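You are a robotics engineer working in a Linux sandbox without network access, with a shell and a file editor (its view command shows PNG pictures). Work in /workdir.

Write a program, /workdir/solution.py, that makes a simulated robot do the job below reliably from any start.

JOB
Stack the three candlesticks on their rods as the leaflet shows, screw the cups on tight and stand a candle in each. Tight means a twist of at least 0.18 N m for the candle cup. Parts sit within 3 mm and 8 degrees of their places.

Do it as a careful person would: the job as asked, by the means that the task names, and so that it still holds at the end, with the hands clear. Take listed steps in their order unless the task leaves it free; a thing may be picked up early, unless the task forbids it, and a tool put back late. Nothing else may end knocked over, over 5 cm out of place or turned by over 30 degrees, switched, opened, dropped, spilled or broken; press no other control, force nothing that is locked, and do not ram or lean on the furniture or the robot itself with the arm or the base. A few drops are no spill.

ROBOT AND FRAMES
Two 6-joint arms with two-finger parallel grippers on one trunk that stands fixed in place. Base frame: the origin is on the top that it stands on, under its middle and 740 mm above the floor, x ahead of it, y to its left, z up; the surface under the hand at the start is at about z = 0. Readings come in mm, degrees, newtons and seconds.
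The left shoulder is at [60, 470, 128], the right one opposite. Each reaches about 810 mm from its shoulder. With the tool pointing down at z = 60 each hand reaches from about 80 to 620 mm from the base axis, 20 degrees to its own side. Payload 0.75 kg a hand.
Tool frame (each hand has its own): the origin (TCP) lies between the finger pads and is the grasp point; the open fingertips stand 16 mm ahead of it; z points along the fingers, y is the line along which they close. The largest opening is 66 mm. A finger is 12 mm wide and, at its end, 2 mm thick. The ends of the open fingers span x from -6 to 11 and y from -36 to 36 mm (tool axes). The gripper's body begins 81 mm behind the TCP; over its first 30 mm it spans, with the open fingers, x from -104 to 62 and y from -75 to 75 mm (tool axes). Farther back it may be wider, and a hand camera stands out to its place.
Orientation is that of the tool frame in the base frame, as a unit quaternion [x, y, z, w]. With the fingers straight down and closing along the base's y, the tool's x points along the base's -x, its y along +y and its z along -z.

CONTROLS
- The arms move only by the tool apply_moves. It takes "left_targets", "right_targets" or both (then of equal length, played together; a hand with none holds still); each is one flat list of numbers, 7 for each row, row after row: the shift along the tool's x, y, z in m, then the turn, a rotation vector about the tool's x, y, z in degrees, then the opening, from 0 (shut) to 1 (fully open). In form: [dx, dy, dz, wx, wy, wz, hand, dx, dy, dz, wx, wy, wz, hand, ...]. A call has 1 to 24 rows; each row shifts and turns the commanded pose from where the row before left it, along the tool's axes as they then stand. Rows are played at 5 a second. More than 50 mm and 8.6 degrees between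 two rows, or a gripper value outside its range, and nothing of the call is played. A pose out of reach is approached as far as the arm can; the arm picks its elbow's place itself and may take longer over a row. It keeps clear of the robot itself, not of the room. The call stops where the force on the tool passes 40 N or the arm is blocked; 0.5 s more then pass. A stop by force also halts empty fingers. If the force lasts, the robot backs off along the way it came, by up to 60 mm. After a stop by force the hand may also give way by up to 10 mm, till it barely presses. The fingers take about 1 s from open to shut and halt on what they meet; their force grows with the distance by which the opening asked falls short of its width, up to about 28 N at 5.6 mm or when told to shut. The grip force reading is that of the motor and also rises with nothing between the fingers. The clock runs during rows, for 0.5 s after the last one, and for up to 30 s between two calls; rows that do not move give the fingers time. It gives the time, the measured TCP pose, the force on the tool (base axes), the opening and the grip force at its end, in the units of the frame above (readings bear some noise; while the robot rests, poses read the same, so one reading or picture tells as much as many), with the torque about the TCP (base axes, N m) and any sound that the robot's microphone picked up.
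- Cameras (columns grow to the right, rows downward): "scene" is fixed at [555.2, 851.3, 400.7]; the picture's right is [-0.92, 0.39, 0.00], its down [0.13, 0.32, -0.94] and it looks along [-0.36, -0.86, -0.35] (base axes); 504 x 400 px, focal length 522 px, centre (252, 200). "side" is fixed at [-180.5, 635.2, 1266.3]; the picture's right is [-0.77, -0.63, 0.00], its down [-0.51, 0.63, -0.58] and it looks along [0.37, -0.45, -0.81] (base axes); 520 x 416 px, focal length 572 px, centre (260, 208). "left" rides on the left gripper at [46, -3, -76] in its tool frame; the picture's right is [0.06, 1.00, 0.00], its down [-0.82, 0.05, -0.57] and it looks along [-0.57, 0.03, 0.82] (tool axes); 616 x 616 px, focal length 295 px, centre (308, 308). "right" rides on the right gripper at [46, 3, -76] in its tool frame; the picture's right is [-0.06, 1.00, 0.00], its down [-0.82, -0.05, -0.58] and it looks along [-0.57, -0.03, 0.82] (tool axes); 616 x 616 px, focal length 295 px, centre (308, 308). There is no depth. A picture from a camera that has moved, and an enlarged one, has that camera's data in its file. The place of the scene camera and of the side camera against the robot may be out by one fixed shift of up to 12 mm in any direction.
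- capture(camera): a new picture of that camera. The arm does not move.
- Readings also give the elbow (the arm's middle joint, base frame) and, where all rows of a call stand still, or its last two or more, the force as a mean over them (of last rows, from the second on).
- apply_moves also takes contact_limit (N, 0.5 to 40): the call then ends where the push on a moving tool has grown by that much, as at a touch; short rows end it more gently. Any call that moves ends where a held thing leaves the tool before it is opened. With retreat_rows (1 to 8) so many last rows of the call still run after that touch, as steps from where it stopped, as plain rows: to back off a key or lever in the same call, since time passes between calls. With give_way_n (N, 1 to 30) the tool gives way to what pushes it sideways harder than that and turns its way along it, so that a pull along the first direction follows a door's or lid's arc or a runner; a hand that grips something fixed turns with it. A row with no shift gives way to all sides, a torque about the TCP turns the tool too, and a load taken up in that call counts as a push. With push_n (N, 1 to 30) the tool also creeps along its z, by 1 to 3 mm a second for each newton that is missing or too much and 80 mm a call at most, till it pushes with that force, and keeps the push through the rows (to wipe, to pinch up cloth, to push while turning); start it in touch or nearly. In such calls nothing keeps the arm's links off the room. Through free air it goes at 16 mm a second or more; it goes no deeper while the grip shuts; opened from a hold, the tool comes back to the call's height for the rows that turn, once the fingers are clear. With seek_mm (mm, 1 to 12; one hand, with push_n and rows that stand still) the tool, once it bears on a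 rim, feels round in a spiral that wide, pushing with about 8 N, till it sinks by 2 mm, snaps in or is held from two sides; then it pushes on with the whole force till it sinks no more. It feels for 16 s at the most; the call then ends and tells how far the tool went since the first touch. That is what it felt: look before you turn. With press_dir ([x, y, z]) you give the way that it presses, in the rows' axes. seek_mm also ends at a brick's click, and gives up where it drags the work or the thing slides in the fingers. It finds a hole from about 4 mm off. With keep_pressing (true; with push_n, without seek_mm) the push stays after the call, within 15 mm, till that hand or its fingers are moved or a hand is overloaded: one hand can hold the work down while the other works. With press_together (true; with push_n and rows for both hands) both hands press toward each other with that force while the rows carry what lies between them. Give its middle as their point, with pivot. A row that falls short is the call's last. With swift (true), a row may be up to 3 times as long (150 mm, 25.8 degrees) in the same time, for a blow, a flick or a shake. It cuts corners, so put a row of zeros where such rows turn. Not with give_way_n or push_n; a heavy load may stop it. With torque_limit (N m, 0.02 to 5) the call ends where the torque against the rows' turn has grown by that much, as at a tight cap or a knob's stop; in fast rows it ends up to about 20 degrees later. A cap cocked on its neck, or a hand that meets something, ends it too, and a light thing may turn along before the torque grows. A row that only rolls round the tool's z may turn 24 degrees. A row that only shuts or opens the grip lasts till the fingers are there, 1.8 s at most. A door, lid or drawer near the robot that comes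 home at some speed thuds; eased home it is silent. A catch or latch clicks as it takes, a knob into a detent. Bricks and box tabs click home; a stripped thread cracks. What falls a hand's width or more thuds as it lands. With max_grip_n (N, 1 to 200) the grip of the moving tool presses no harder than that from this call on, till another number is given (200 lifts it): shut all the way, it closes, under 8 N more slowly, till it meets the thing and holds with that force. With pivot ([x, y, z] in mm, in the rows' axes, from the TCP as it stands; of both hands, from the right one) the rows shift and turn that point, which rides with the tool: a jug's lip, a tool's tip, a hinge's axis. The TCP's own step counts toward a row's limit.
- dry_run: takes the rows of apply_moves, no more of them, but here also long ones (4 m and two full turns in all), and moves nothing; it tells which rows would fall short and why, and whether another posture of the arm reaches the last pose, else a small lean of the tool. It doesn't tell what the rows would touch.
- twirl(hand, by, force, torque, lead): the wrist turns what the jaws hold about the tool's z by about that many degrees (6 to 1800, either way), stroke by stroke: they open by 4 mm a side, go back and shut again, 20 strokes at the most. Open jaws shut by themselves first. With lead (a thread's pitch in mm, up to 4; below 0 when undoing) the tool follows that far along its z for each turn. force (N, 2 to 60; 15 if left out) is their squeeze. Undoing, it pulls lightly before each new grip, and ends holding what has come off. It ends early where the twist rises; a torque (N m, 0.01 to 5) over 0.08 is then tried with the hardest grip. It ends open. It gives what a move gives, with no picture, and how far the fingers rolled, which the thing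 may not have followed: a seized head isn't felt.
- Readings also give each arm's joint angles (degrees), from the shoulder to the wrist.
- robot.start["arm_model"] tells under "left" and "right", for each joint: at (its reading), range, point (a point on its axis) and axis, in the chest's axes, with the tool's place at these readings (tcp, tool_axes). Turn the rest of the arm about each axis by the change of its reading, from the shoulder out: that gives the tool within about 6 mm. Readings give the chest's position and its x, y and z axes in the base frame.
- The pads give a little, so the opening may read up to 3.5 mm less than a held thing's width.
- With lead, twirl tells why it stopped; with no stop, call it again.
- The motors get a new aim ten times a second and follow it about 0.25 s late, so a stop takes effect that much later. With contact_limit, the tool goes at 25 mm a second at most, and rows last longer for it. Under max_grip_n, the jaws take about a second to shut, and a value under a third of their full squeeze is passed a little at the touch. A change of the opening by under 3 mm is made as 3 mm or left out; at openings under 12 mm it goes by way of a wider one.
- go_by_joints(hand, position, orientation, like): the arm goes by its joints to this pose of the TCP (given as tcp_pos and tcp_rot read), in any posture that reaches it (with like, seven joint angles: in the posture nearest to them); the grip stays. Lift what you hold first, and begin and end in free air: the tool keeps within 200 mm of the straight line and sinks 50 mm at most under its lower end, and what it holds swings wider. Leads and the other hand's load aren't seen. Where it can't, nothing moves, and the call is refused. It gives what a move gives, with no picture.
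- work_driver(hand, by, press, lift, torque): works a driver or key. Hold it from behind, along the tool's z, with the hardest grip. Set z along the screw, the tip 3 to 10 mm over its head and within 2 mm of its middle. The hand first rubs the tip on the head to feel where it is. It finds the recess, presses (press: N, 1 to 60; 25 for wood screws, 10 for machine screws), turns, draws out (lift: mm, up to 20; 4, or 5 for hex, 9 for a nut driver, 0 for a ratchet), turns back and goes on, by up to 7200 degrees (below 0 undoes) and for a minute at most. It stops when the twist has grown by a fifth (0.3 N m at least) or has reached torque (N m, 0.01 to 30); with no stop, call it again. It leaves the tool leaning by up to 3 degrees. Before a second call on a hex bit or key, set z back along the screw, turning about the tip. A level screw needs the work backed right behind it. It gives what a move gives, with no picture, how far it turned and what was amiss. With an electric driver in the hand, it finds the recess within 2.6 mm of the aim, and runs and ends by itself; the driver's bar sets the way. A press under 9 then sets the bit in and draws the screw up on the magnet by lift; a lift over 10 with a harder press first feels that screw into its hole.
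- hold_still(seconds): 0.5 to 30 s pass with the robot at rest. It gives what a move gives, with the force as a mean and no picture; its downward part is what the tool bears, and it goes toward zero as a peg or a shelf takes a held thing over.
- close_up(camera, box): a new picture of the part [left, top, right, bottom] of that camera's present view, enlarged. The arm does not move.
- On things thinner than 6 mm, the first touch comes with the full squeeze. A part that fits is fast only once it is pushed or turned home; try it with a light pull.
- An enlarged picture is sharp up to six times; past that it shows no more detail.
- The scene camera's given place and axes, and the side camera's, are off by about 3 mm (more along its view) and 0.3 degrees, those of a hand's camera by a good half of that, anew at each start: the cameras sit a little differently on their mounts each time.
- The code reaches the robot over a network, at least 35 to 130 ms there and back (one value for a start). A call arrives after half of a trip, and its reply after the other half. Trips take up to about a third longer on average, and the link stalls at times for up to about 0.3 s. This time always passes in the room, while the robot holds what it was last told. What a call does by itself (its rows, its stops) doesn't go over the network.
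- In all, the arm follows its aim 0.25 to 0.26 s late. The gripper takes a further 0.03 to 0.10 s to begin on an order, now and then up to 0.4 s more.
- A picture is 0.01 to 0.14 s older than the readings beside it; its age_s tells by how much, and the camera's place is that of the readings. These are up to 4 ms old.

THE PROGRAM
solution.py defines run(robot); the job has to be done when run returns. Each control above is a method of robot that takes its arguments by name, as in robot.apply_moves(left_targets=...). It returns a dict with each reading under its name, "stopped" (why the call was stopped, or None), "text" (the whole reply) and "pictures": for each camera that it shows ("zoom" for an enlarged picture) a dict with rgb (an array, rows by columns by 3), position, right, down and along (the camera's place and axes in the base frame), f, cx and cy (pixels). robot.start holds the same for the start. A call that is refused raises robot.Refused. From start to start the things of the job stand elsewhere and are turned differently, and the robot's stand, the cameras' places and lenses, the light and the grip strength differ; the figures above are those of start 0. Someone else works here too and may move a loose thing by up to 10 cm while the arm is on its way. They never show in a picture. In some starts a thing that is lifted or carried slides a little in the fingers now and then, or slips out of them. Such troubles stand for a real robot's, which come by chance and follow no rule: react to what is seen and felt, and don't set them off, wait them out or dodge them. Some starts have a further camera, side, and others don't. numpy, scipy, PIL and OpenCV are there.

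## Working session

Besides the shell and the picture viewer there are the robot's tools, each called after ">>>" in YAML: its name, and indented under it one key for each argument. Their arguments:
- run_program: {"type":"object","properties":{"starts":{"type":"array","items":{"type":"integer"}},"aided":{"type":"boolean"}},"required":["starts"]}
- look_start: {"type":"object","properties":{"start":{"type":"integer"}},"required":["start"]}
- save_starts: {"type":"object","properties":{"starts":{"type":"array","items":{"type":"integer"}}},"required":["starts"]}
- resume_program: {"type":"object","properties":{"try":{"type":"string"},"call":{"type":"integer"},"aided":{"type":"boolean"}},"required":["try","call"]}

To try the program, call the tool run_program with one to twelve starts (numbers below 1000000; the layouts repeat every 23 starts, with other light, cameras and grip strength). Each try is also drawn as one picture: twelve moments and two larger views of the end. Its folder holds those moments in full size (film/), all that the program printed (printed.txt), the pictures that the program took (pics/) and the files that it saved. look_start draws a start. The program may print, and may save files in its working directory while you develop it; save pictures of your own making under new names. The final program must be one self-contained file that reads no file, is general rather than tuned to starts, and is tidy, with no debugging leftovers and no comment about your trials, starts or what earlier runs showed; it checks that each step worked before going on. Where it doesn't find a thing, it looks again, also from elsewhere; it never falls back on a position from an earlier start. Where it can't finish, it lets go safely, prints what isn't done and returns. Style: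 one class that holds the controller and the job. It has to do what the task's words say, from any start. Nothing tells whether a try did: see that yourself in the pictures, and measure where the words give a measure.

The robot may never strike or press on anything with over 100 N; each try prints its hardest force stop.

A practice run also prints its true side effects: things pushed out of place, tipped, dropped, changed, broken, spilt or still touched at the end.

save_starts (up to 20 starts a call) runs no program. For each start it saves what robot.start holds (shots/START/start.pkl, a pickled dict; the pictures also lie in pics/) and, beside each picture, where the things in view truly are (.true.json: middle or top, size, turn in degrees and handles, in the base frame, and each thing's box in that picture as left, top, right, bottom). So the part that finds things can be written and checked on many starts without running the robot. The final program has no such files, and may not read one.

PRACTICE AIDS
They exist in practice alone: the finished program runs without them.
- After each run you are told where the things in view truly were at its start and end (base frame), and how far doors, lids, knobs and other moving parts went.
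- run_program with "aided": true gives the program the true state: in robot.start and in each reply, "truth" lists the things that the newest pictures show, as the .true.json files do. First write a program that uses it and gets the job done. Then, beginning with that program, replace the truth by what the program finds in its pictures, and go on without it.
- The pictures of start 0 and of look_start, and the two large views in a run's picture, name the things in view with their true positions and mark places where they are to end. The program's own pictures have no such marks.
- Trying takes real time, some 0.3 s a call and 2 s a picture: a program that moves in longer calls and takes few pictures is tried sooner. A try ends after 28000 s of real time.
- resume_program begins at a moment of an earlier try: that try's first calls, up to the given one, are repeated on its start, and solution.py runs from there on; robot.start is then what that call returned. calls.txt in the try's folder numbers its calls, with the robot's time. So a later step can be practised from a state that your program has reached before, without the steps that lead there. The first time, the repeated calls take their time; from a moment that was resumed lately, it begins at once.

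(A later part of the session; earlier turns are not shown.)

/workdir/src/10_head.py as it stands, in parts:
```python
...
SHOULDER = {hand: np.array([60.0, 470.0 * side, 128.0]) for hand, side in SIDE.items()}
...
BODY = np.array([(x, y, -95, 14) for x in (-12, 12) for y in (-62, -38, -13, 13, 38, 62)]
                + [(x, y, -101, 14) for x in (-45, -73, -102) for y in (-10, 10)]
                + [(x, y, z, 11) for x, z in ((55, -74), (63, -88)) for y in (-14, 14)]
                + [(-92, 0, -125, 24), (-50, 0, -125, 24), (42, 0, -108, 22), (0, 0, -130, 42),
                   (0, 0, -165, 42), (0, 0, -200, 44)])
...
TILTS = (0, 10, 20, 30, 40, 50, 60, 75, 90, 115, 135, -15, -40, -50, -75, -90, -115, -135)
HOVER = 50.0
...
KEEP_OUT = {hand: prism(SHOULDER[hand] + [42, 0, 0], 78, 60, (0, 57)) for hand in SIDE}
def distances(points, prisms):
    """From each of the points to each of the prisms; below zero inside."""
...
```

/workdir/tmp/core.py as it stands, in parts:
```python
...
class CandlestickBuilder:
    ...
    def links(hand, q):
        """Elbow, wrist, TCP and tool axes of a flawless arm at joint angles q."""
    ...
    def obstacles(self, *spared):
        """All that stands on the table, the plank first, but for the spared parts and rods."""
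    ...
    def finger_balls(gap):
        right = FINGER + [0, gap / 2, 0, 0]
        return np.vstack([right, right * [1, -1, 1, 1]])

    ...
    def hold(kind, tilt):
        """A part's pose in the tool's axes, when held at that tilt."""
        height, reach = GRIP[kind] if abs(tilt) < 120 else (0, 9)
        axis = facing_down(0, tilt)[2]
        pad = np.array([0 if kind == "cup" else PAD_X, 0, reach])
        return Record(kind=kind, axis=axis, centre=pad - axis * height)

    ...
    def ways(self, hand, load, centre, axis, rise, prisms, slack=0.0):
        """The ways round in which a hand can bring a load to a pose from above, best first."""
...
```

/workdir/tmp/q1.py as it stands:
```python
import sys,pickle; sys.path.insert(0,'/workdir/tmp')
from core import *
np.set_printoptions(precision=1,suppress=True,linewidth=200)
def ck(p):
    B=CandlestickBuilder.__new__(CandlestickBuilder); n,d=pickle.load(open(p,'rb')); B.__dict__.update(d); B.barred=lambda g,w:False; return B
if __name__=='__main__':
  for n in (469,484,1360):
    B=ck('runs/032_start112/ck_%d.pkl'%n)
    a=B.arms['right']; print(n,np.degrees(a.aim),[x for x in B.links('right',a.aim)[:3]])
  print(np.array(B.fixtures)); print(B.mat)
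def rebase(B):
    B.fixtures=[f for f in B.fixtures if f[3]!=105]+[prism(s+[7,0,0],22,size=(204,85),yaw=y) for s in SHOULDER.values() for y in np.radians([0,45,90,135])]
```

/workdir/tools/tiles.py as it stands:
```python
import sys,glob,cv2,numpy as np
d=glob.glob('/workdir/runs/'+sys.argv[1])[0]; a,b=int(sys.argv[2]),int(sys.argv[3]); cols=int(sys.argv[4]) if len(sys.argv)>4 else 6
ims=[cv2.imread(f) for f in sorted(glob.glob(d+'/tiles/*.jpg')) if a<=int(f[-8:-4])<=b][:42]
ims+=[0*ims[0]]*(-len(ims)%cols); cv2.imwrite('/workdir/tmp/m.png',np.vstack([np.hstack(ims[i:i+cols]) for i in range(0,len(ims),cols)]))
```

>>> run_program:
  starts: [253,254,255,256,259,260,261,262,263,269]

```text
start 253: the program ran to its end; ended at 1633 s after 1048 calls; force stops 0; side effects: none; picture: runs/047_start253/film.png
truly, at the start (base frame, mm): candlestick plank middle [315.0, -65.0, 97.0], turned -90.0 degrees; bell foot middle [413.0, -530.0, 18.0], turned -44.0 degrees; large bead middle [238.0, -302.0, 25.0], turned 130.0 degrees; turned disc middle [165.0, -74.0, 13.0], turned 90.0 degrees; drip plate middle [304.0, -509.0, 14.0], turned 77.0 degrees; dinner candle middle [309.0, -407.0, 52.0], turned 34.0 degrees; bell foot middle [395.0, 390.0, 20.0], turned -93.0 degrees; turned spool middle [377.0, -256.0, 26.0], turned -154.0 degrees; large bead middle [476.0, -10.0, 25.0], turned 37.0 degrees; turned disc middle [473.0, 149.0, 15.0], turned -55.0 degrees; small bead middle [483.0, 232.0, 20.0], turned 134.0 degrees; drip plate middle [326.0, 306.0, 14.0], turned 39.0 degrees; dinner candle middle [508.0, -341.0, 52.0], turned -71.0 degrees; bell foot middle [226.0, 31.0, 21.0], turned -3.0 degrees; large bead middle [493.0, 74.0, 25.0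], turned -100.0 degrees; turned disc middle [243.0, 363.0, 15.0], turned 11.0 degrees
truly, at the end (base frame, mm): candlestick plank middle [313.0, -68.0, 97.0], turned -89.0 degrees; bell foot middle [313.0, -68.0, 53.0], turned 49.0 degrees; large bead middle [313.0, -68.0, 115.0], turned 98.0 degrees; turned disc middle [314.0, -168.0, 103.0], turned 32.0 degrees; drip plate middle [314.0, -169.0, 114.0], turned 72.0 degrees; dinner candle middle [313.0, -68.0, 235.0], turned 86.0 degrees; bell foot middle [312.0, 31.0, 53.0], turned 152.0 degrees; turned spool middle [313.0, -68.0, 82.0], turned 157.0 degrees; large bead middle [314.0, -168.0, 81.0], turned 30.0 degrees; turned disc middle [312.0, -68.0, 137.0], turned -115.0 degrees; small bead middle [313.0, -68.0, 153.0], turned 97.0 degrees; drip plate middle [312.0, 32.0, 114.0], turned 15.0 degrees; dinner candle middle [312.0, 32.0, 180.0], turned -41.0 degrees; bell foot middle [314.0, -168.0, 53.0], turned -41.0 degrees; large bead middle [312.0, 32.0, 81.0], turned -111.0 degrees; turned disc middle [312.0, 32.0, 103.0], turned -47.0 degrees
Setback: a foot was not where it had been.

start 254: the program ran to its end; ended at 1992 s after 1269 calls; force stops 0; side effects: none; picture: runs/047_start254/film.png
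truly, at the start (base frame, mm): candlestick plank middle [315.0, -65.0, 97.0], turned -90.0 degrees; bell foot middle [219.0, -310.0, 21.0], turned 28.0 degrees; large bead middle [254.0, -403.0, 25.0], turned -133.0 degrees; turned disc middle [348.0, -521.0, 13.0], turned -179.0 degrees; drip plate middle [484.0, -91.0, 14.0], turned -37.0 degrees; dinner candle middle [270.0, -476.0, 52.0], turned 88.0 degrees; bell foot middle [268.0, 309.0, 21.0], turned 177.0 degrees; turned spool middle [447.0, -461.0, 26.0], turned -55.0 degrees; large bead middle [153.0, -24.0, 18.0], turned -33.0 degrees; turned disc middle [465.0, 154.0, 15.0], turned -180.0 degrees; small bead middle [212.0, 403.0, 13.0], turned 179.0 degrees; drip plate middle [417.0, 340.0, 14.0], turned -144.0 degrees; dinner candle middle [471.0, -374.0, 52.0], turned -78.0 degrees; bell foot middle [205.0, -154.0, 21.0], turned 174.0 degrees; large bead middle [301.0, 402.0, 17.0], turned -161.0 degrees; turned disc middle [163.0, 191.0, 13.0], turned 102.0 degrees
truly, at the end (base frame, mm): candlestick plank middle [313.0, -65.0, 97.0], turned -90.0 degrees; bell foot middle [313.0, -65.0, 53.0], turned 49.0 degrees; large bead middle [312.0, -64.0, 115.0], turned 7.0 degrees; turned disc middle [313.0, -164.0, 103.0], turned 7.0 degrees; drip plate middle [313.0, -165.0, 114.0], turned 16.0 degrees; dinner candle middle [313.0, -65.0, 235.0], turned 171.0 degrees; bell foot middle [313.0, 35.0, 53.0], turned -164.0 degrees; turned spool middle [313.0, -64.0, 82.0], turned -29.0 degrees; large bead middle [313.0, -165.0, 81.0], turned -166.0 degrees; turned disc middle [312.0, -65.0, 137.0], turned -174.0 degrees; small bead middle [313.0, -64.0, 153.0], turned -90.0 degrees; drip plate middle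 [313.0, -64.0, 169.0], turned 170.0 degrees; dinner candle middle [313.0, 35.0, 180.0], turned -34.0 degrees; bell foot middle [313.0, -164.0, 53.0], turned -170.0 degrees; large bead middle [313.0, 35.0, 81.0], turned 126.0 degrees; turned disc middle [313.0, 35.0, 103.0], turned -171.0 degrees
Setback: a disc was not where it had been.
Setback: the left hand met something.
Setback: the left hand met something.
Setback: the left hand met something.
Setback: the left hand met something.
Setback: the left hand met something.
Setback: the left hand met something.

start 255: the program ran to its end; ended at 1485 s after 1045 calls; force stops 0; side effects: none; picture: runs/047_start255/film.png
truly, at the start (base frame, mm): candlestick plank middle [315.0, -65.0, 97.0], turned -90.0 degrees; bell foot middle [449.0, -95.0, 21.0], turned -156.0 degrees; large bead middle [263.0, -580.0, 16.0], turned 1.0 degrees; turned disc middle [195.0, -397.0, 15.0], turned -126.0 degrees; drip plate middle [385.0, -308.0, 14.0], turned 87.0 degrees; dinner candle middle [205.0, -498.0, 52.0], turned 176.0 degrees; bell foot middle [413.0, 3.0, 21.0], turned 49.0 degrees; turned spool middle [156.0, -205.0, 22.0], turned -110.0 degrees; large bead middle [154.0, 299.0, 17.0], turned 156.0 degrees; turned disc middle [372.0, 379.0, 15.0], turned -165.0 degrees; small bead middle [451.0, 304.0, 20.0], turned 37.0 degrees; drip plate middle [225.0, 61.0, 14.0], turned -95.0 degrees; dinner candle middle [294.0, -299.0, 52.0], turned -33.0 degrees; bell foot middle [218.0, 188.0, 21.0], turned 83.0 degrees; large bead middle [180.0, -62.0, 25.0], turned -15.0 degrees; turned disc middle [197.0, 379.0, 15.0], turned 20.0 degrees
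truly, at the end (base frame, mm): candlestick plank middle [314.0, -65.0, 97.0], turned -90.0 degrees; bell foot middle [314.0, -164.0, 53.0], turned -149.0 degrees; large bead middle [314.0, -64.0, 115.0], turned -17.0 degrees; turned disc middle [313.0, -164.0, 103.0], turned 23.0 degrees; drip plate middle [313.0, -164.0, 114.0], turned 26.0 degrees; dinner candle middle [314.0, -64.0, 235.0], turned 33.0 degrees; bell foot middle [314.0, -65.0, 53.0], turned 82.0 degrees; turned spool middle [314.0, -64.0, 82.0], turned 145.0 degrees; large bead middle [315.0, 35.0, 81.0], turned -108.0 degrees; turned disc middle [314.0, 35.0, 103.0], turned 172.0 degrees; small bead middle [314.0, -65.0, 153.0], turned -1.0 degrees; drip plate middle [314.0, -64.0, 169.0], turned -127.0 degrees; dinner candle middle [313.0, -165.0, 180.0], turned -11.0 degrees; bell foot middle [314.0, 35.0, 53.0], turned 91.0 degrees; large bead middle [314.0, -164.0, 81.0], turned -62.0 degrees; turned disc middle [314.0, -65.0, 137.0], turned -145.0 degrees

start 256: the program ran to its end; ended at 1575 s after 1048 calls; force stops 0; side effects: none; picture: runs/047_start256/film.png
truly, at the start (base frame, mm): candlestick plank middle [348.0, -96.0, 97.0], turned 179.0 degrees; bell foot middle [269.0, -501.0, 21.0], turned 79.0 degrees; large bead middle [315.0, -185.0, 25.0], turned -76.0 degrees; turned disc middle [163.0, -297.0, 13.0], turned -57.0 degrees; drip plate middle [442.0, -257.0, 14.0], turned -24.0 degrees; dinner candle middle [346.0, -527.0, 43.0], turned 147.0 degrees; bell foot middle [256.0, 37.0, 21.0], turned -19.0 degrees; turned spool middle [271.0, -261.0, 26.0], turned -118.0 degrees; large bead middle [308.0, 309.0, 25.0], turned -2.0 degrees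; turned disc middle [217.0, 339.0, 15.0], turned 47.0 degrees; small bead middle [267.0, 115.0, 20.0], turned -127.0 degrees; drip plate middle [473.0, 301.0, 14.0], turned -150.0 degrees; dinner candle middle [468.0, -411.0, 52.0], turned 77.0 degrees; bell foot middle [172.0, 87.0, 21.0], turned 71.0 degrees; large bead middle [503.0, 199.0, 25.0], turned 67.0 degrees; turned disc middle [423.0, 389.0, 14.0], turned -19.0 degrees
truly, at the end (base frame, mm): candlestick plank middle [347.0, -98.0, 97.0], turned 179.0 degrees; bell foot middle [347.0, -97.0, 53.0], turned 101.0 degrees; large bead middle [447.0, -100.0, 81.0], turned -69.0 degrees; turned disc middle [447.0, -100.0, 103.0], turned -131.0 degrees; drip plate middle [447.0, -100.0, 114.0], turned -1.0 degrees; dinner candle middle [247.0, -96.0, 180.0], turned -123.0 degrees; bell foot middle [447.0, -100.0, 53.0], turned -33.0 degrees; turned spool middle [347.0, -98.0, 82.0], turned -71.0 degrees; large bead middle [247.0, -96.0, 81.0], turned -31.0 degrees; turned disc middle [247.0, -96.0, 103.0], turned 98.0 degrees; small bead middle [347.0, -99.0, 153.0], turned -171.0 degrees; drip plate middle [347.0, -98.0, 169.0], turned -173.0 degrees; dinner candle middle [447.0, -100.0, 180.0], turned 144.0 degrees; bell foot middle [247.0, -96.0, 53.0], turned 109.0 degrees; large bead middle [347.0, -98.0, 115.0], turned 30.0 degrees; turned disc middle [347.0, -98.0, 137.0], turned -150.0 degrees
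Setback: a spool was not where it had been.
Setback: a rod was not where it had been.

start 259: the program ran to its end; ended at 1580 s after 1128 calls; force stops 0; side effects: none; picture: runs/047_start259/film.png
truly, at the start (base frame, mm): candlestick plank middle [334.0, -87.0, 97.0], turned -87.0 degrees; bell foot middle [231.0, -351.0, 21.0], turned -64.0 degrees; large bead middle [227.0, -531.0, 17.0], turned -151.0 degrees; turned disc middle [155.0, -92.0, 11.0], turned 156.0 degrees; drip plate middle [478.0, -120.0, 14.0], turned 164.0 degrees; dinner candle middle [110.0, -317.0, 11.0], turned -90.0 degrees; bell foot middle [220.0, 19.0, 21.0], turned -20.0 degrees; turned spool middle [417.0, -428.0, 26.0], turned -177.0 degrees; large bead middle [324.0, 193.0, 25.0], turned -54.0 degrees; turned disc middle [400.0, 268.0, 15.0], turned -6.0 degrees; small bead middle [345.0, 115.0, 20.0], turned -75.0 degrees; drip plate middle [503.0, 247.0, 14.0], turned 161.0 degrees; dinner candle middle [483.0, -352.0, 52.0], turned -151.0 degrees; bell foot middle [464.0, 339.0, 21.0], turned -90.0 degrees; large bead middle [223.0, 171.0, 25.0], turned -113.0 degrees; turned disc middle [184.0, 336.0, 15.0], turned 35.0 degrees
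truly, at the end (base frame, mm): candlestick plank middle [332.0, -88.0, 97.0], turned -87.0 degrees; bell foot middle [331.0, -88.0, 53.0], turned -91.0 degrees; large bead middle [331.0, -88.0, 115.0], turned 19.0 degrees; turned disc middle [336.0, -188.0, 103.0], turned 58.0 degrees; drip plate middle [336.0, -188.0, 114.0], turned -99.0 degrees; dinner candle middle [332.0, -88.0, 235.0], turned -62.0 degrees; bell foot middle [336.0, -188.0, 53.0], turned -12.0 degrees; turned spool middle [331.0, -88.0, 82.0], turned -130.0 degrees; large bead middle [327.0, 12.0, 81.0], turned -16.0 degrees; turned disc middle [328.0, 12.0, 103.0], turned -51.0 degrees; small bead middle [332.0, -88.0, 153.0], turned -69.0 degrees; drip plate middle [332.0, -88.0, 169.0], turned 129.0 degrees; dinner candle middle [327.0, 11.0, 180.0], turned -106.0 degrees; bell foot middle [327.0, 11.0, 53.0], turned -49.0 degrees; large bead middle [336.0, -187.0, 81.0], turned -159.0 degrees; turned disc middle [332.0, -88.0, 137.0], turned 148.0 degrees
Setback: there is no way to set a cup down.

start 260: the program ran to its end; ended at 1627 s after 1082 calls; force stops 0; side effects: none; picture: runs/047_start260/film.png
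truly, at the start (base frame, mm): candlestick plank middle [287.0, -77.0, 96.0], turned 176.0 degrees; bell foot middle [214.0, -318.0, 21.0], turned 43.0 degrees; large bead middle [233.0, -624.0, 16.0], turned -59.0 degrees; turned disc middle [415.0, -476.0, 15.0], turned -70.0 degrees; drip plate middle [413.0, -335.0, 14.0], turned 71.0 degrees; dinner candle middle [179.0, -223.0, 52.0], turned 115.0 degrees; bell foot middle [435.0, 24.0, 21.0], turned 92.0 degrees; turned spool middle [187.0, -400.0, 26.0], turned -108.0 degrees; large bead middle [442.0, 310.0, 25.0], turned 82.0 degrees; turned disc middle [223.0, 38.0, 15.0], turned 107.0 degrees; small bead middle [264.0, 326.0, 20.0], turned 11.0 degrees; drip plate middle [199.0, 174.0, 14.0], turned 36.0 degrees; dinner candle middle [319.0, -390.0, 52.0], turned -154.0 degrees; bell foot middle [328.0, 152.0, 21.0], turned 81.0 degrees; large bead middle [509.0, 188.0, 25.0], turned -81.0 degrees; turned disc middle [158.0, 346.0, 12.0], turned 54.0 degrees
truly, at the end (base frame, mm): candlestick plank middle [286.0, -79.0, 96.0], turned 175.0 degrees; bell foot middle [386.0, -87.0, 53.0], turned 5.0 degrees; large bead middle [385.0, -88.0, 81.0], turned -177.0 degrees; turned disc middle [385.0, -87.0, 103.0], turned 1.0 degrees; drip plate middle [384.0, -88.0, 114.0], turned 82.0 degrees; dinner candle middle [185.0, -70.0, 178.0], turned 137.0 degrees; bell foot middle [286.0, -78.0, 52.0], turned 82.0 degrees; turned spool middle [285.0, -79.0, 81.0], turned 149.0 degrees; large bead middle [186.0, -70.0, 79.0], turned 28.0 degrees; turned disc middle [285.0, -79.0, 136.0], turned 102.0 degrees; small bead middle [285.0, -79.0, 152.0], turned 41.0 degrees; drip plate middle [186.0, -70.0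, 112.0], turned -4.0 degrees; dinner candle middle [284.0, -79.0, 234.0], turned -170.0 degrees; bell foot middle [187.0, -70.0, 51.0], turned 20.0 degrees; large bead middle [285.0, -79.0, 114.0], turned -143.0 degrees; turned disc middle [186.0, -70.0, 101.0], turned 162.0 degrees

start 261: the program ran to its end; ended at 1739 s after 1137 calls; force stops 0; side effects: none; picture: runs/047_start261/film.png
truly, at the start (base frame, mm): candlestick plank middle [315.0, -65.0, 97.0], turned -90.0 degrees; bell foot middle [426.0, -274.0, 21.0], turned -77.0 degrees; large bead middle [289.0, -552.0, 18.0], turned -173.0 degrees; turned disc middle [273.0, -383.0, 15.0], turned 38.0 degrees; drip plate middle [200.0, -43.0, 14.0], turned -15.0 degrees; dinner candle middle [116.0, -337.0, 11.0], turned 90.0 degrees; bell foot middle [156.0, 320.0, 18.0], turned -140.0 degrees; turned spool middle [197.0, -494.0, 26.0], turned -48.0 degrees; large bead middle [412.0, 215.0, 25.0], turned 135.0 degrees; turned disc middle [451.0, 98.0, 15.0], turned 107.0 degrees; small bead middle [383.0, 324.0, 20.0], turned -8.0 degrees; drip plate middle [469.0, 365.0, 14.0], turned 53.0 degrees; dinner candle middle [242.0, -192.0, 52.0], turned -158.0 degrees; bell foot middle [157.0, 198.0, 18.0], turned 160.0 degrees; large bead middle [260.0, 125.0, 25.0], turned -177.0 degrees; turned disc middle [321.0, 307.0, 15.0], turned 166.0 degrees
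truly, at the end (base frame, mm): candlestick plank middle [313.0, -64.0, 97.0], turned -90.0 degrees; bell foot middle [314.0, -164.0, 53.0], turned -70.0 degrees; large bead middle [314.0, -164.0, 81.0], turned 38.0 degrees; turned disc middle [314.0, -164.0, 103.0], turned 173.0 degrees; drip plate middle [314.0, -164.0, 114.0], turned -13.0 degrees; dinner candle middle [313.0, -64.0, 235.0], turned 97.0 degrees; bell foot middle [313.0, -64.0, 53.0], turned 21.0 degrees; turned spool middle [313.0, -64.0, 82.0], turned 155.0 degrees; large bead middle [313.0, 35.0, 81.0], turned 135.0 degrees; turned disc middle [313.0, -64.0, 137.0], turned 59.0 degrees; small bead middle [313.0, -64.0, 153.0], turned -159.0 degrees; drip plate middle [313.0, 36.0, 114.0], turned 12.0 degrees; dinner candle middle [313.0, 36.0, 180.0], turned 178.0 degrees; bell foot middle [313.0, 36.0, 53.0], turned -116.0 degrees; large bead middle [313.0, -64.0, 115.0], turned -162.0 degrees; turned disc middle [313.0, 36.0, 103.0], turned 92.0 degrees
Setback: a disc was not where it had been.

start 262: the program ran to its end; ended at 1676 s after 1104 calls; force stops 0; side effects: none; picture: runs/047_start262/film.png
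truly, at the start (base frame, mm): candlestick plank middle [315.0, -65.0, 97.0], turned -90.0 degrees; bell foot middle [439.0, -67.0, 21.0], turned 43.0 degrees; large bead middle [213.0, -185.0, 25.0], turned -99.0 degrees; turned disc middle [165.0, -93.0, 13.0], turned -145.0 degrees; drip plate middle [358.0, -525.0, 11.0], turned 144.0 degrees; dinner candle middle [395.0, -138.0, 52.0], turned 99.0 degrees; bell foot middle [446.0, 245.0, 21.0], turned 39.0 degrees; turned spool middle [227.0, -329.0, 26.0], turned 179.0 degrees; large bead middle [348.0, 197.0, 25.0], turned -87.0 degrees; turned disc middle [486.0, 160.0, 15.0], turned -131.0 degrees; small bead middle [366.0, 124.0, 20.0], turned 125.0 degrees; drip plate middle [493.0, 56.0, 14.0], turned 85.0 degrees; dinner candle middle [199.0, -466.0, 52.0], turned -86.0 degrees; bell foot middle [256.0, 226.0, 21.0], turned -62.0 degrees; large bead middle [153.0, -10.0, 16.0], turned 125.0 degrees; turned disc middle [399.0, 339.0, 15.0], turned -4.0 degrees
truly, at the end (base frame, mm): candlestick plank middle [312.0, -72.0, 97.0], turned -91.0 degrees; bell foot middle [310.0, -173.0, 53.0], turned -27.0 degrees; large bead middle [310.0, -172.0, 81.0], turned -97.0 degrees; turned disc middle [311.0, -172.0, 103.0], turned 107.0 degrees; drip plate middle [310.0, -172.0, 114.0], turned -100.0 degrees; dinner candle middle [310.0, -172.0, 180.0], turned -28.0 degrees; bell foot middle [313.0, 27.0, 53.0], turned 49.0 degrees; turned spool middle [312.0, -72.0, 82.0], turned -126.0 degrees; large bead middle [313.0, 27.0, 81.0], turned -81.0 degrees; turned disc middle [311.0, -72.0, 137.0], turned -176.0 degrees; small bead middle [312.0, -72.0, 153.0], turned 146.0 degrees; drip plate middle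 [312.0, -72.0, 169.0], turned 46.0 degrees; dinner candle middle [312.0, -72.0, 235.0], turned -158.0 degrees; bell foot middle [311.0, -72.0, 53.0], turned -79.0 degrees; large bead middle [311.0, -72.0, 115.0], turned -22.0 degrees; turned disc middle [313.0, 28.0, 103.0], turned -36.0 degrees
Setback: a foot slipped out of the right hand.
Setback: a large bead was not where it had been.
Setback: a plate slipped out of the left hand.

start 263: the program ran to its end; ended at 1537 s after 975 calls; force stops 0; side effects: none; picture: runs/047_start263/film.png
truly, at the start (base frame, mm): candlestick plank middle [298.0, -101.0, 97.0], turned -88.0 degrees; bell foot middle [203.0, -130.0, 21.0], turned 19.0 degrees; large bead middle [422.0, -483.0, 25.0], turned -76.0 degrees; turned disc middle [499.0, -369.0, 15.0], turned -163.0 degrees; drip plate middle [414.0, -356.0, 14.0], turned 51.0 degrees; dinner candle middle [275.0, -429.0, 52.0], turned -39.0 degrees; bell foot middle [174.0, 105.0, 21.0], turned 79.0 degrees; turned spool middle [167.0, -343.0, 26.0], turned -56.0 degrees; large bead middle [410.0, 25.0, 25.0], turned -38.0 degrees; turned disc middle [379.0, 368.0, 11.0], turned 37.0 degrees; small bead middle [450.0, 304.0, 20.0], turned 112.0 degrees; drip plate middle [340.0, 274.0, 14.0], turned 150.0 degrees; dinner candle middle [494.0, -275.0, 52.0], turned -146.0 degrees; bell foot middle [161.0, 17.0, 21.0], turned 63.0 degrees; large bead middle [196.0, -60.0, 25.0], turned -88.0 degrees; turned disc middle [160.0, 288.0, 15.0], turned -178.0 degrees
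truly, at the end (base frame, mm): candlestick plank middle [296.0, -101.0, 97.0], turned -88.0 degrees; bell foot middle [300.0, -201.0, 53.0], turned 26.0 degrees; large bead middle [296.0, -101.0, 115.0], turned -19.0 degrees; turned disc middle [300.0, -201.0, 103.0], turned -130.0 degrees; drip plate middle [300.0, -201.0, 114.0], turned 88.0 degrees; dinner candle middle [296.0, -101.0, 235.0], turned -48.0 degrees; bell foot middle [292.0, -1.0, 53.0], turned 104.0 degrees; turned spool middle [296.0, -101.0, 82.0], turned -49.0 degrees; large bead middle [293.0, -1.0, 81.0], turned 15.0 degrees; turned disc middle [296.0, -101.0, 137.0], turned -114.0 degrees; small bead middle [297.0, -101.0, 153.0], turned 94.0 degrees; drip plate middle [292.0, -2.0, 114.0], turned 126.0 degrees; dinner candle middle [300.0, -201.0, 180.0], turned -102.0 degrees; bell foot middle [296.0, -102.0, 53.0], turned -6.0 degrees; large bead middle [300.0, -201.0, 81.0], turned -98.0 degrees; turned disc middle [292.0, -2.0, 103.0], turned -114.0 degrees

start 269: the program ran to its end; ended at 1522 s after 1027 calls; force stops 0; side effects: none; picture: runs/047_start269/film.png
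truly, at the start (base frame, mm): candlestick plank middle [315.0, -65.0, 97.0], turned -90.0 degrees; bell foot middle [489.0, -379.0, 21.0], turned -120.0 degrees; large bead middle [234.0, -308.0, 25.0], turned -141.0 degrees; turned disc middle [187.0, -104.0, 15.0], turned 128.0 degrees; drip plate middle [430.0, -269.0, 14.0], turned 81.0 degrees; dinner candle middle [172.0, -217.0, 52.0], turned -166.0 degrees; bell foot middle [408.0, -92.0, 21.0], turned 16.0 degrees; turned spool middle [224.0, -398.0, 26.0], turned -165.0 degrees; large bead middle [153.0, 208.0, 17.0], turned -76.0 degrees; turned disc middle [482.0, 228.0, 15.0], turned 178.0 degrees; small bead middle [395.0, 382.0, 20.0], turned -82.0 degrees; drip plate middle [231.0, 256.0, 14.0], turned 114.0 degrees; dinner candle middle [327.0, -292.0, 52.0], turned 101.0 degrees; bell foot middle [228.0, 402.0, 17.0], turned 44.0 degrees; large bead middle [203.0, 135.0, 25.0], turned -121.0 degrees; turned disc middle [465.0, 365.0, 15.0], turned -180.0 degrees
truly, at the end (base frame, mm): candlestick plank middle [316.0, -62.0, 97.0], turned -89.0 degrees; bell foot middle [316.0, -62.0, 53.0], turned -60.0 degrees; large bead middle [316.0, -62.0, 115.0], turned -157.0 degrees; turned disc middle [317.0, -162.0, 103.0], turned 54.0 degrees; drip plate middle [317.0, -162.0, 114.0], turned 12.0 degrees; dinner candle middle [315.0, 38.0, 180.0], turned 163.0 degrees; bell foot middle [318.0, -162.0, 53.0], turned 46.0 degrees; turned spool middle [317.0, -62.0, 82.0], turned -45.0 degrees; large bead middle [315.0, 38.0, 81.0], turned -5.0 degrees; turned disc middle [316.0, -62.0, 137.0], turned 163.0 degrees; small bead middle [316.0, -62.0, 153.0], turned -141.0 degrees; drip plate middle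 [316.0, -62.0, 169.0], turned 81.0 degrees; dinner candle middle [317.0, -162.0, 180.0], turned 124.0 degrees; bell foot middle [315.0, 38.0, 53.0], turned -149.0 degrees; large bead middle [317.0, -162.0, 81.0], turned -174.0 degrees; turned disc middle [315.0, 38.0, 103.0], turned 143.0 degrees
```

```bash
cd /workdir; grep -n -B7 "SETBACK close_in" runs/047_start254/log.txt | cut -c1-170 | head -80
```

```text
164-537   inspect disc OK sc 0.39 col 0.78 at [317.5 -66.6 136.2] d [ 0.5 -1.7 -0.8] tilt 0.3
165-537 MOVE small bead t=718 real=1157 cpu=97
166-537 pick left small bead [216.  402.5  12.3] [-0.1  1.   0.1] tilt 50
167-540   inspect small bead OK sc 0.60 col 0.84 at [213.5 402.7  12. ] d [-2.5  0.2 -0.4] tilt 84.1
168-541 SHORT r as the arm can: row 4 (row 4: the arm would meet the robot's body; short by 3.0 mm and 0.0 degrees)
169-547 SHORT r as the arm can: row 1 (row 1: the arm would meet the robot's body; short by 3.0 mm and 0.0 degrees)
170-553 SHORT r as the arm can: row 1 (row 1: the arm would meet the robot's body; short by 3.0 mm and 0.0 degrees)
171:556 SETBACK close_in the left hand met something
172-556 MOVE small bead t=744 real=1177 cpu=98
173-556 pick left small bead [213.5 402.7  12. ] [-0.   1.   0.1] tilt 50
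174-558   inspect small bead OK sc 0.61 col 0.85 at [213.7 402.9  12.3] d [0.2 0.1 0.3] tilt 84.0
175-560 SHORT r as the arm can: row 2 (row 2: the arm would meet the robot's body; short by 8.0 mm and 0.0 degrees)
176-566 SHORT r as the arm can: row 2 (row 2: the arm would meet the robot's body; short by 4.0 mm and 0.0 degrees)
177-572 SHORT r as the arm can: row 2 (row 2: the arm would meet the robot's body; short by 4.0 mm and 0.0 degrees)
178:575 SETBACK close_in the left hand met something
--
183-637 MOVE small bead t=884 real=1310 cpu=100
184-637 pick left small bead [213.7 402.9  12.3] [-0.1  1.   0.1] tilt 50
185-641   inspect small bead OK sc 0.63 col 0.85 at [213.6 402.8  12.7] d [-0.1 -0.1  0.4] tilt 85.6
186-642 SHORT r as the arm can: row 4 (row 4: the arm would meet the robot's body; short by 3.0 mm and 0.0 degrees)
187-647 SHORT r as the arm can: row 3 (row 3: the arm would meet the robot's body; short by 3.0 mm and 0.0 degrees)
188-650 REFUSED go_by_joints it found no way there; nothing moved
189-653 SHORT r as the arm can: row 1 (row 1: the arm would meet the robot's body; short by 3.0 mm and 0.0 degrees)
190:656 SETBACK close_in the left hand met something
191-656 MOVE small bead t=913 real=1335 cpu=101
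192-656 pick left small bead [213.6 402.8  12.7] [-0.1  1.   0.1] tilt -40
193-659   inspect small bead OK sc 0.51 col 0.75 at [213.5 402.8  11.9] d [-0.1  0.1 -0.8] tilt 84.5
194-661 SHORT r as the arm can: row 3 (row 3: the arm would meet the robot's body; short by 3.0 mm and 0.0 degrees)
195-667 SHORT r as the arm can: row 1 (row 1: the arm would meet the robot's body; short by 4.0 mm and 0.0 degrees)
196-673 SHORT r as the arm can: row 1 (row 1: the arm would meet the robot's body; short by 4.0 mm and 0.0 degrees)
197:676 SETBACK close_in the left hand met something
198-676 MOVE small bead t=941 real=1365 cpu=102
199-676 pick left small bead [213.5 402.8  12. ] [-0.1  1.   0.1] tilt 50
200-679   inspect small bead OK sc 0.60 col 0.84 at [213.5 402.7  12.3] d [-0.  -0.1  0.3] tilt 84.0
201-681 SHORT r as the arm can: row 2 (row 2: the arm would meet the robot's body; short by 6.0 mm and 0.0 degrees)
202-684 REFUSED go_by_joints it found no way there; nothing moved
203-687 SHORT r as the arm can: row 2 (row 2: the arm would meet the robot's body; short by 5.0 mm and 0.0 degrees)
204-693 SHORT r as the arm can: row 2 (row 2: the arm would meet the robot's body; short by 5.0 mm and 0.0 degrees)
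205:696 SETBACK close_in the left hand met something
--
209-760   inspect small bead REJECTED sc 0.09 col 0.00 at [319.4 -57.6 137.8] d [  2.4   7.3 -15.7] tilt 6.6
210-760 MOVE small bead t=1092 real=1523 cpu=104
211-760 pick left small bead [213.5 402.7  12.3] [-0.1  1.   0.1] tilt -40
212-764   inspect small bead OK sc 0.51 col 0.77 at [213.5 403.   11.9] d [ 0.   0.3 -0.4] tilt 84.5
213-766 SHORT r as the arm can: row 3 (row 3: the arm would meet the robot's body; short by 4.0 mm and 0.0 degrees)
214-771 SHORT r as the arm can: row 3 (row 3: the arm would meet the robot's body; short by 3.0 mm and 0.0 degrees)
215-777 SHORT r as the arm can: row 1 (row 1: the arm would meet the robot's body; short by 4.0 mm and 0.0 degrees)
216:780 SETBACK close_in the left hand met something
```

```bash
cd /workdir; grep -B8 -A12 "SETBACK" runs/047_start259/log.txt | cut -c1-150 | head -40; echo ======; grep -B6 -A8 "a rod was" runs/047_start256/log.txt | cut -c1-150 | head -40
```

```text
856 rods [array([330.8,  11.6, 130. ]), array([335.3, -88.4, 185. ]), array([ 340.1, -188.6,  130. ])]
856 MOVE cup t=1189 real=2478 cpu=107
879 pick right cup [ 192.6 -452.8   26. ] [0. 0. 1.] tilt -15
882   inspect cup OK sc 0.58 col 0.85 at [ 192.4 -453.4   25.5] d [-0.2 -0.5 -0.5] tilt 0.2
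888   inspect cup OK sc 0.44 col 0.86 at [ 230.2 -452.5   55.6] d [-1.5 -0.3 -0.2] tilt 12.6
888   load [-0.  -0.2 13.7] t -2.4 y 0.4
888   gap 31.20
888 set_down right [220. 110.  26.] [0. 0. 1.]
888 SETBACK set_down there is no way to set a cup down
888 set_down right [ 200. -180.   26.] [0. 0. 1.]
891   inspect cup OK sc 0.41 col 0.83 at [ 199.9 -180.    52.3] d [-0.   0.1 -0.1] tilt 0.0
891   load [-0.1 -0.3 13.8] t -2.4 y 0.4
895   adopt cup [ 200. -180.   26.] [0. 0. 1.]  
897   inspect cup OK sc 0.46 col 0.84 at [ 199.9 -180.    25.3] d [-0.1 -0.  -0.7] tilt 0.4
897 MOVE cup t=1216 real=2524 cpu=108
897 pick right cup [ 199.9 -180.    25.3] [0. 0. 1.] tilt 20
899   inspect cup OK sc 0.46 col 0.76 at [ 199.1 -180.7   25.4] d [-0.8 -0.7  0.1] tilt 0.2
905   inspect cup OK sc 0.40 col 0.68 at [ 199.1 -182.4   72.8] d [ 0.2 -0.1 -0.3] tilt 0.7
905   load [ 2.3 -0.2 13.4] t 20.3 y 0.0
905   gap 30.80
905 set_down right [250. 140.  26.] [0. 0. 1.]
======
838   load [ 0.2 -0.2 14. ] t -0.0 y -0.0
838   gap 31.20
840   inspect cup OK sc 0.43 col 0.79 at [455.5 -96.9 165.5] d [ 0.  0. -0.] tilt 0.8
840   load [ 0.2 -0.2 14. ] t -0.1 y 0.0
841   inspect rod REJECTED sc 0.12 col 1.00 at [ 461.9 -100.1  124.1] d [ 8.  -2.1 -5.9] tilt 0.0
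842   inspect rod REJECTED sc 0.11 col 1.00 at [450.7 -91.3 131.9] d [-3.2  6.7  1.9] tilt 0.0
842 SETBACK line_up a rod was not where it had been
842 set_down right [ 200. -230.   26.] [0. 0. 1.]
844   inspect cup OK sc 0.46 col 0.80 at [ 199.7 -228.7   53.8] d [-0.1 -0.   0. ] tilt 0.1
844   load [ 0.3 -0.2 14. ] t 0.1 y -0.1
848   adopt cup [ 200. -230.   26.] [0. 0. 1.]  
850   inspect cup OK sc 0.49 col 0.81 at [ 201.2 -229.5   25.6] d [ 1.2  0.5 -0.4] tilt 0.1
852   inspect rod OK sc 0.33 col 1.00 at [453.7 -99.6 133.1] d [-0.2 -1.5  3.1] tilt 0.0
854   inspect cup OK sc 0.47 col 0.87 at [352.4 -98.5 191.9] d [-0.2 -0.4  0.9] tilt 0.0
856   inspect cup OK sc 0.45 col 0.83 at [252.4 -98.9 136.4] d [ 0.8 -0.9  0.4] tilt 0.0
```

```bash
cd /workdir; awk '$1>=776 && $1<=860' runs/047_start254/log.txt | cut -c1-170; awk '$1>=575 && $1<=637' runs/047_start254/log.txt | cut -c1-170;  python3 tools/tiles.py 047_start256 838 856 5; cp tmp/m.png tmp/m2.png; ls runs/047_start254/pics | awk -F_ '$1>=535 && $1<=545'; ls runs/*start*/log.txt | while read f; do s=$(echo $f | sed 's/.*start//; s/\/.*//'); [ $((s%23)) = 1 ] && echo $f $(grep -c SHORT $f) && grep "pick .*small" $f; done
```

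```text
777 SHORT r as the arm can: row 1 (row 1: the arm would meet the robot's body; short by 4.0 mm and 0.0 degrees)
780 SETBACK close_in the left hand met something
780 MOVE small bead t=1122 real=1550 cpu=105
780 pick left small bead [213.5 403.   12. ] [-0.1  1.   0.1] tilt -90
782   inspect small bead OK sc 0.58 col 0.84 at [214.4 403.   12.3] d [ 0.9 -0.   0.3] tilt 84.4
788   inspect small bead OK sc 0.47 col 0.77 at [223.2 393.2  59.7] d [0.3 0.3 1. ] tilt 84.6
788   load [1.2 0.2 8.3] t -90.1 y -0.5
788   gap 25.60
788 set_down left [200. 170.  23.] [0.7 0.7 0. ]
790   inspect small bead OK sc 0.52 col 0.73 at [198.9 169.   49.1] d [-0.  -0.  -0.1] tilt 90.0
790   load [1.2 0.2 8.3] t -90.1 y -0.5
794   adopt small bead [200. 170.  23.] [0.7 0.7 0. ]  
796   inspect small bead OK sc 0.53 col 0.85 at [205.  168.4  21.5] d [ 5.  -1.6 -1.5] tilt 84.6
796 MOVE small bead t=1148 real=1589 cpu=109
796 pick left small bead [205.  168.4  21.5] [ 0.7  0.7 -0.1] tilt -40
798   inspect small bead OK sc 0.56 col 0.77 at [204.5 169.5  20.7] d [-0.5  1.2 -0.8] tilt 84.6
804   inspect small bead OK sc 0.45 col 0.33 at [203.8 169.2  69.1] d [ 0.1 -0.1 -0.1] tilt 84.9
804   load [3.2 0.2 7.9] t -39.7 y 0.2
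804   gap 26.40
804 set_down left [200.  170.   19.5] [0. 0. 1.]
807   inspect small bead OK sc 0.59 col 0.78 at [201.4 167.9  45.4] d [ 0.  -0.   0.1] tilt 0.2
807   load [3.3 0.1 7.8] t -39.7 y 0.4
811   adopt small bead [200.  170.   19.5] [0. 0. 1.]  
813   inspect small bead OK sc 0.58 col 0.80 at [200.4 169.2  18.5] d [ 0.4 -0.8 -1. ] tilt 0.3
813 MOVE small bead t=1176 real=1632 cpu=110
813 pick left small bead [200.4 169.2  18.5] [0. 0. 1.] tilt 20
815   inspect small bead OK sc 0.51 col 0.83 at [201.  169.6  19.3] d [0.6 0.4 0.8] tilt 0.4
821   inspect small bead OK sc 0.55 col 0.66 at [198.9 172.8  67.5] d [-0.1  1.1  0.1] tilt 0.3
821   load [3.8 0.2 7.7] t 19.8 y -0.5
821   gap 26.40
823   inspect small bead OK sc 0.52 col 0.48 at [335.3 -56.9 208.1] d [-0.  -0.1 -0.1] tilt 0.4
823   load [3.8 0.2 7.9] t 20.0 y -0.3
824   inspect rod OK sc 0.45 col 1.00 at [317.9 -66.1 184. ] d [ 0.9 -1.2 -1. ] tilt 0.0
827   lined [317.6 -65.3 195.5] off [0.1 0.1 6.6]
831   lower 41.50 sunk 42.23 off [ -0.6   0.  -42.2] F [ 11.8 -23.5   4.1]
834   inspect small bead OK sc 0.44 col 0.74 at [317.3 -65.8 152.6] d [-0.3 -0.5 -0.9] tilt 0.2
834 MOVE plate t=1207 real=1688 cpu=111
834 pick left plate [520.2 259.7  14. ] [0. 0. 1.] tilt 10
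836   inspect plate OK sc 0.51 col 0.81 at [519.4 259.1  13.9] d [-0.8 -0.5 -0.1] tilt 0.7
842   inspect plate OK sc 0.53 col 0.73 at [517.7 261.2  61.9] d [-0.6  0.3  0.2] tilt 0.3
842   load [ 2.9  0.2 13.8] t 9.7 y 0.1
842   gap 52.80
844   inspect plate OK sc 0.53 col 0.42 at [335.    7.8 146.7] d [ 0. -0. -0.] tilt 0.2
844   load [ 2.9  0.2 13.8] t 9.6 y -0.1
845   inspect rod OK sc 0.49 col 1.00 at [317.5  34.2 130.4] d [-0.6  0.5  0.4] tilt 0.0
848   lined [317.6  34.1 135. ] off [-0.5  0.1  5.3]
850   lower 20.50 sunk 21.12 off [  0.6  -0.2 -21.1] F [ 1.6 -4.2  6.7]
853   inspect plate OK sc 0.49 col 0.77 at [318.2  33.6 113.6] d [ 0.6 -0.6 -0.4] tilt 0.6
853 MOVE plate t=1234 real=1731 cpu=111
853 pick left plate [421.1 339.   14.1] [0. 0. 1.] tilt 20
855   inspect plate OK sc 0.51 col 0.80 at [419.6 338.9  14.2] d [-1.4 -0.1  0.1] tilt 0.5
575 SETBACK close_in the left hand met something
575 search ['small bead'] None
630   inspect small bead REJECTED sc 0.11 col 0.00 at [321.3 -59.6 144.9] d [ 4.3  5.2 -8.6] tilt 10.8
633   inspect small bead REJECTED sc 0.10 col 0.00 at [322.2 -62.7 147.3] d [ 5.2  2.1 -6.2] tilt 19.8
637   inspect small bead REJECTED sc 0.07 col 0.00 at [315.2 -53.9 137.1] d [ -1.8  10.9 -16.4] tilt 4.0
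637 MOVE small bead t=884 real=1310 cpu=100
637 pick left small bead [213.7 402.9  12.3] [-0.1  1.   0.1] tilt 50
536_zoom.json
536_zoom.png
539_zoom.json
539_zoom.png
runs/032_start93/log.txt 3
532 pick left small bead [215.7 399.4  12. ] [-0.1  1.   0.3] tilt 50
539 pick left small bead [213.9 400.1  12.6] [-0.1  1.   0.3] tilt -40
600 pick left small bead [213.6 400.6  12.1] [-0.1  1.   0.3] tilt 40
608 pick left small bead [213.3 400.   12.8] [-0.1  1.   0.3] tilt 50
625 pick left small bead [200.3 170.   18.3] [0. 0. 1.] tilt 20
runs/047_start254/log.txt 18
537 pick left small bead [216.  402.5  12.3] [-0.1  1.   0.1] tilt 50
556 pick left small bead [213.5 402.7  12. ] [-0.   1.   0.1] tilt 50
637 pick left small bead [213.7 402.9  12.3] [-0.1  1.   0.1] tilt 50
656 pick left small bead [213.6 402.8  12.7] [-0.1  1.   0.1] tilt -40
676 pick left small bead [213.5 402.8  12. ] [-0.1  1.   0.1] tilt 50
760 pick left small bead [213.5 402.7  12.3] [-0.1  1.   0.1] tilt -40
780 pick left small bead [213.5 403.   12. ] [-0.1  1.   0.1] tilt -90
796 pick left small bead [205.  168.4  21.5] [ 0.7  0.7 -0.1] tilt -40
813 pick left small bead [200.4 169.2  18.5] [0. 0. 1.] tilt 20
```

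View /workdir/tmp/m2.png

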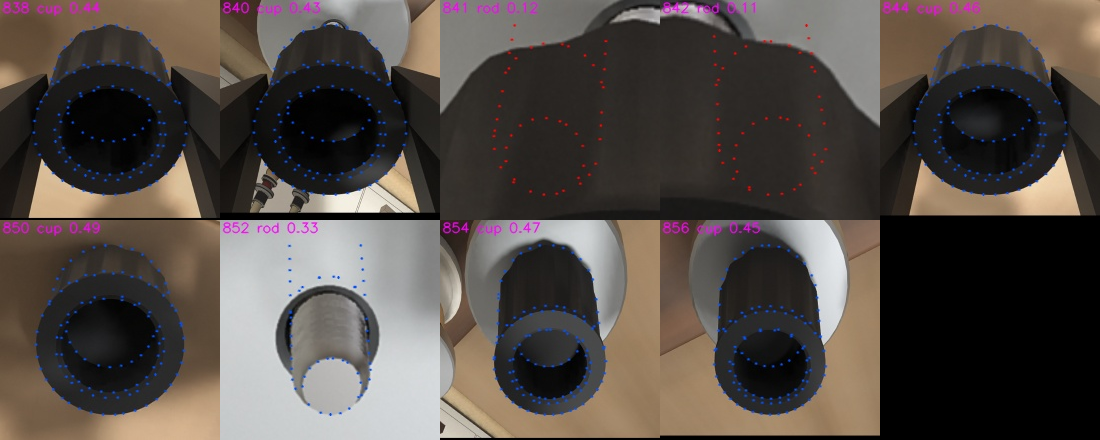

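```bash
cd /workdir; export OMP_NUM_THREADS=1; cat > tmp/r1.py <<'E'
import sys; sys.path.insert(0,'/workdir/tmp')
from q1 import *
B=ck('runs/047_start254/ck_556.pkl'); B.shunned=[]
p=[p for p in B.parts if p.kind=='small bead'][0]; print(p.centre,p.axis)
for tilt in TILTS:
    w=B.ways('left',B.hold(p.kind,tilt),p.centre,p.axis,HOVER,B.obstacles(p))
    for w in w[:1]:
        balls=np.vstack([B.finger_balls(42),BODY]); out=[]
        for q in (w.q,(w.q+w.above)/2,w.above):
            e,wr,pos,R=B.links('left',q); pts=pos+balls[:,:3]@R.T
            d=distances(pts,KEEP_OUT['left'])[:,0]-balls[:,3]; i=d.argmin()
            out.append('%.0f %s at %s'%(d[i],balls[i],(pts[i]-SHOULDER['left']*[1,1,0]).round()))
        print(tilt,'%.1f'%w.cost,'r %.0f'%np.linalg.norm((w.position-SHOULDER['left'])[:2]),np.degrees(w.q).round(),w.rotation[:,2].round(2)*10,' | '.join(out[:2]))
E
python3 tmp/r1.py; awk '$1>=856 && $1<=880' runs/047_start256/log.txt | cut -c1-130; grep -c "inspect rod REJ" runs/04[57]*/log.txt | tr '\n' ' '
```

```text
[213.5 402.7  12. ] [-0.   1.   0.1]
40 56.7 r 165 [ 24.   1. 152. -41.  64. -43.] [-1.3 -7.  -7. ] -0 [-12.  62. -95.  14.] at [104.  14.  92.] | 19 [-18.  32. -42.  11.] at [132. -23.  67.]
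50 16.6 r 165 [ 17.  -9. 156. -38.  57. -48.] [-0.7 -5.6 -8.2] 7 [-12.  62. -95.  14.] at [98.  2. 99.] | 15 [-18.  32. -42.  11.] at [128. -28.  72.]
60 12.3 r 166 [  7. -14. 155. -30.  53. -65.] [-0.9 -4.1 -9.1] 11 [-18.  32. -42.  11.] at [124. -29.  56.] | 16 [-18.  32. -42.  11.] at [129. -35.  79.]
75 8.2 r 167 [-10. -15. 152. -13.  52. -93.] [-1.4 -1.7 -9.8] 14 [-18.  32. -42.  11.] at [127. -40.  65.] | 22 [-18.  32. -42.  11.] at [132. -46.  89.]
90 5.6 r 168 [ -24.  -11.  147.    1.   56. -117.] [-1.7  0.9 -9.8] 20 [-18.  32. -42.  11.] at [129. -53.  72.] | 30 [-18.  32. -42.  11.] at [135. -59.  95.]
115 4.4 r 170 [ -45.    0.  142.   19.   67. -147.] [-1.   5.1 -8.5] 26 [-18.  32. -42.  11.] at [126. -77.  71.] | 36 [-10.  28. -20.   7.] at [131. -79.  72.]
135 18.1 r 170 [ -56.   13.  137.   26.   78. -165.] [-0.1  7.8 -6.3] 32 [-4. 25.  0.  4.] at [127. -72.  24.] | 35 [-2.7 22.5 14.   1.5] at [130. -68.  38.]
-40 51.5 r 167 [ 24.   1. 152. -41.  65. 136.] [-1.3 -7.  -7. ] 2 [ 12. -62. -95.  14.] at [105.  11.  94.] | 20 [ 18. -32. -42.  11.] at [133. -26.  69.]
-50 15.4 r 167 [ 16. -10. 156. -38.  57. 131.] [-0.7 -5.6 -8.2] 9 [ 12. -62. -95.  14.] at [ 98.  -1. 101.] | 15 [ 18. -32. -42.  11.] at [128. -32.  74.]
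-75 7.5 r 169 [-11. -16. 151. -14.  52.  86.] [-1.3 -1.7 -9.8] 15 [ 18. -32. -42.  11.] at [127. -44.  66.] | 23 [ 18. -32. -42.  11.] at [132. -50.  89.]
-90 4.4 r 170 [-25. -10. 147.   1.  56.  62.] [-1.8  0.9 -9.8] 22 [ 18. -32. -42.  11.] at [130. -57.  72.] | 32 [ 18. -32. -42.  11.] at [136. -63.  95.]
-115 2.4 r 171 [-45.   1. 141.  18.  67.  32.] [-1.   5.1 -8.5] 28 [ 18. -32. -42.  11.] at [126. -81.  69.] | 36 [ 12. -28. -20.   7.] at [131. -81.  70.]
856   inspect cup OK sc 0.45 col 0.83 at [252.4 -98.9 136.4] d [ 0.8 -0.9  0.4] tilt 0.0
856 rods [array([453.7, -97.8, 130. ]), array([352.4, -98.5, 185. ]), array([252.4, -98.9, 130. ])]
856 MOVE cup t=1289 real=2673 cpu=108
856 pick right cup [ 201.2 -229.5   25.6] [0. 0. 1.] tilt 0
858   inspect cup OK sc 0.50 col 0.83 at [ 201.5 -229.3   25.4] d [ 0.3  0.2 -0.1] tilt 0.1
864   inspect cup OK sc 0.48 col 0.81 at [ 199.7 -231.7   75.6] d [-0.5 -0.4  0.6] tilt 0.1
864   load [ 0.7 -0.1 12.8] t -0.0 y -0.3
864   gap 31.20
867   inspect cup OK sc 0.44 col 0.83 at [445.6 -77.9 160.4] d [-0.1  0.1 -0. ] tilt 0.6
867   load [ 0.6 -0.1 12.8] t -0.1 y -0.3
868   inspect rod OK sc 0.49 col 1.00 at [452.9 -98.4 133.5] d [-0.8 -0.6  3.5] tilt 0.0
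871   lined [452.1 -98.1 147. ] off [-0.1  0.3  4.7]
875   twist to 166 0.08 T 0.05 gap 31.20 moved [ 0.  -1.4 -2.8]
876   inspect cup OK sc 0.42 col 0.85 at [451.8 -99.9 141.8] d [-0.1 -0.   0.1] tilt 0.5
876   load [ 0.6 -0.2 12.7] t -0.2 y 0.5
879   twist to -163  T -0.01 gap 56.20 moved [0.3 0.8 1.4]
880   inspect cup OK sc 0.45 col 0.87 at [ 452.  -101.1  141.7] d [-0.  -3.  -0.2] tilt 0.0
runs/045_start234/log.txt:4 runs/045_start235/log.txt:0 runs/045_start241/log.txt:2 runs/045_start242/log.txt:0 runs/045_start243/log.txt:0 runs/045_start244/log.txt:0 runs/045_start245/log.txt:0 runs/045_start250/log.txt:0 runs/045_start251/log.txt:0 runs/045_start252/log.txt:0 runs/047_start253/log.txt:0 runs/047_start254/log.txt:0 runs/047_start255/log.txt:0 runs/047_start256/log.txt:2 runs/047_start259/log.txt:0 runs/047_start260/log.txt:0 runs/047_start261/log.txt:0 runs/047_start262/log.txt:0 runs/047_start263/log.txt:0 runs/047_start269/log.txt:0 
```

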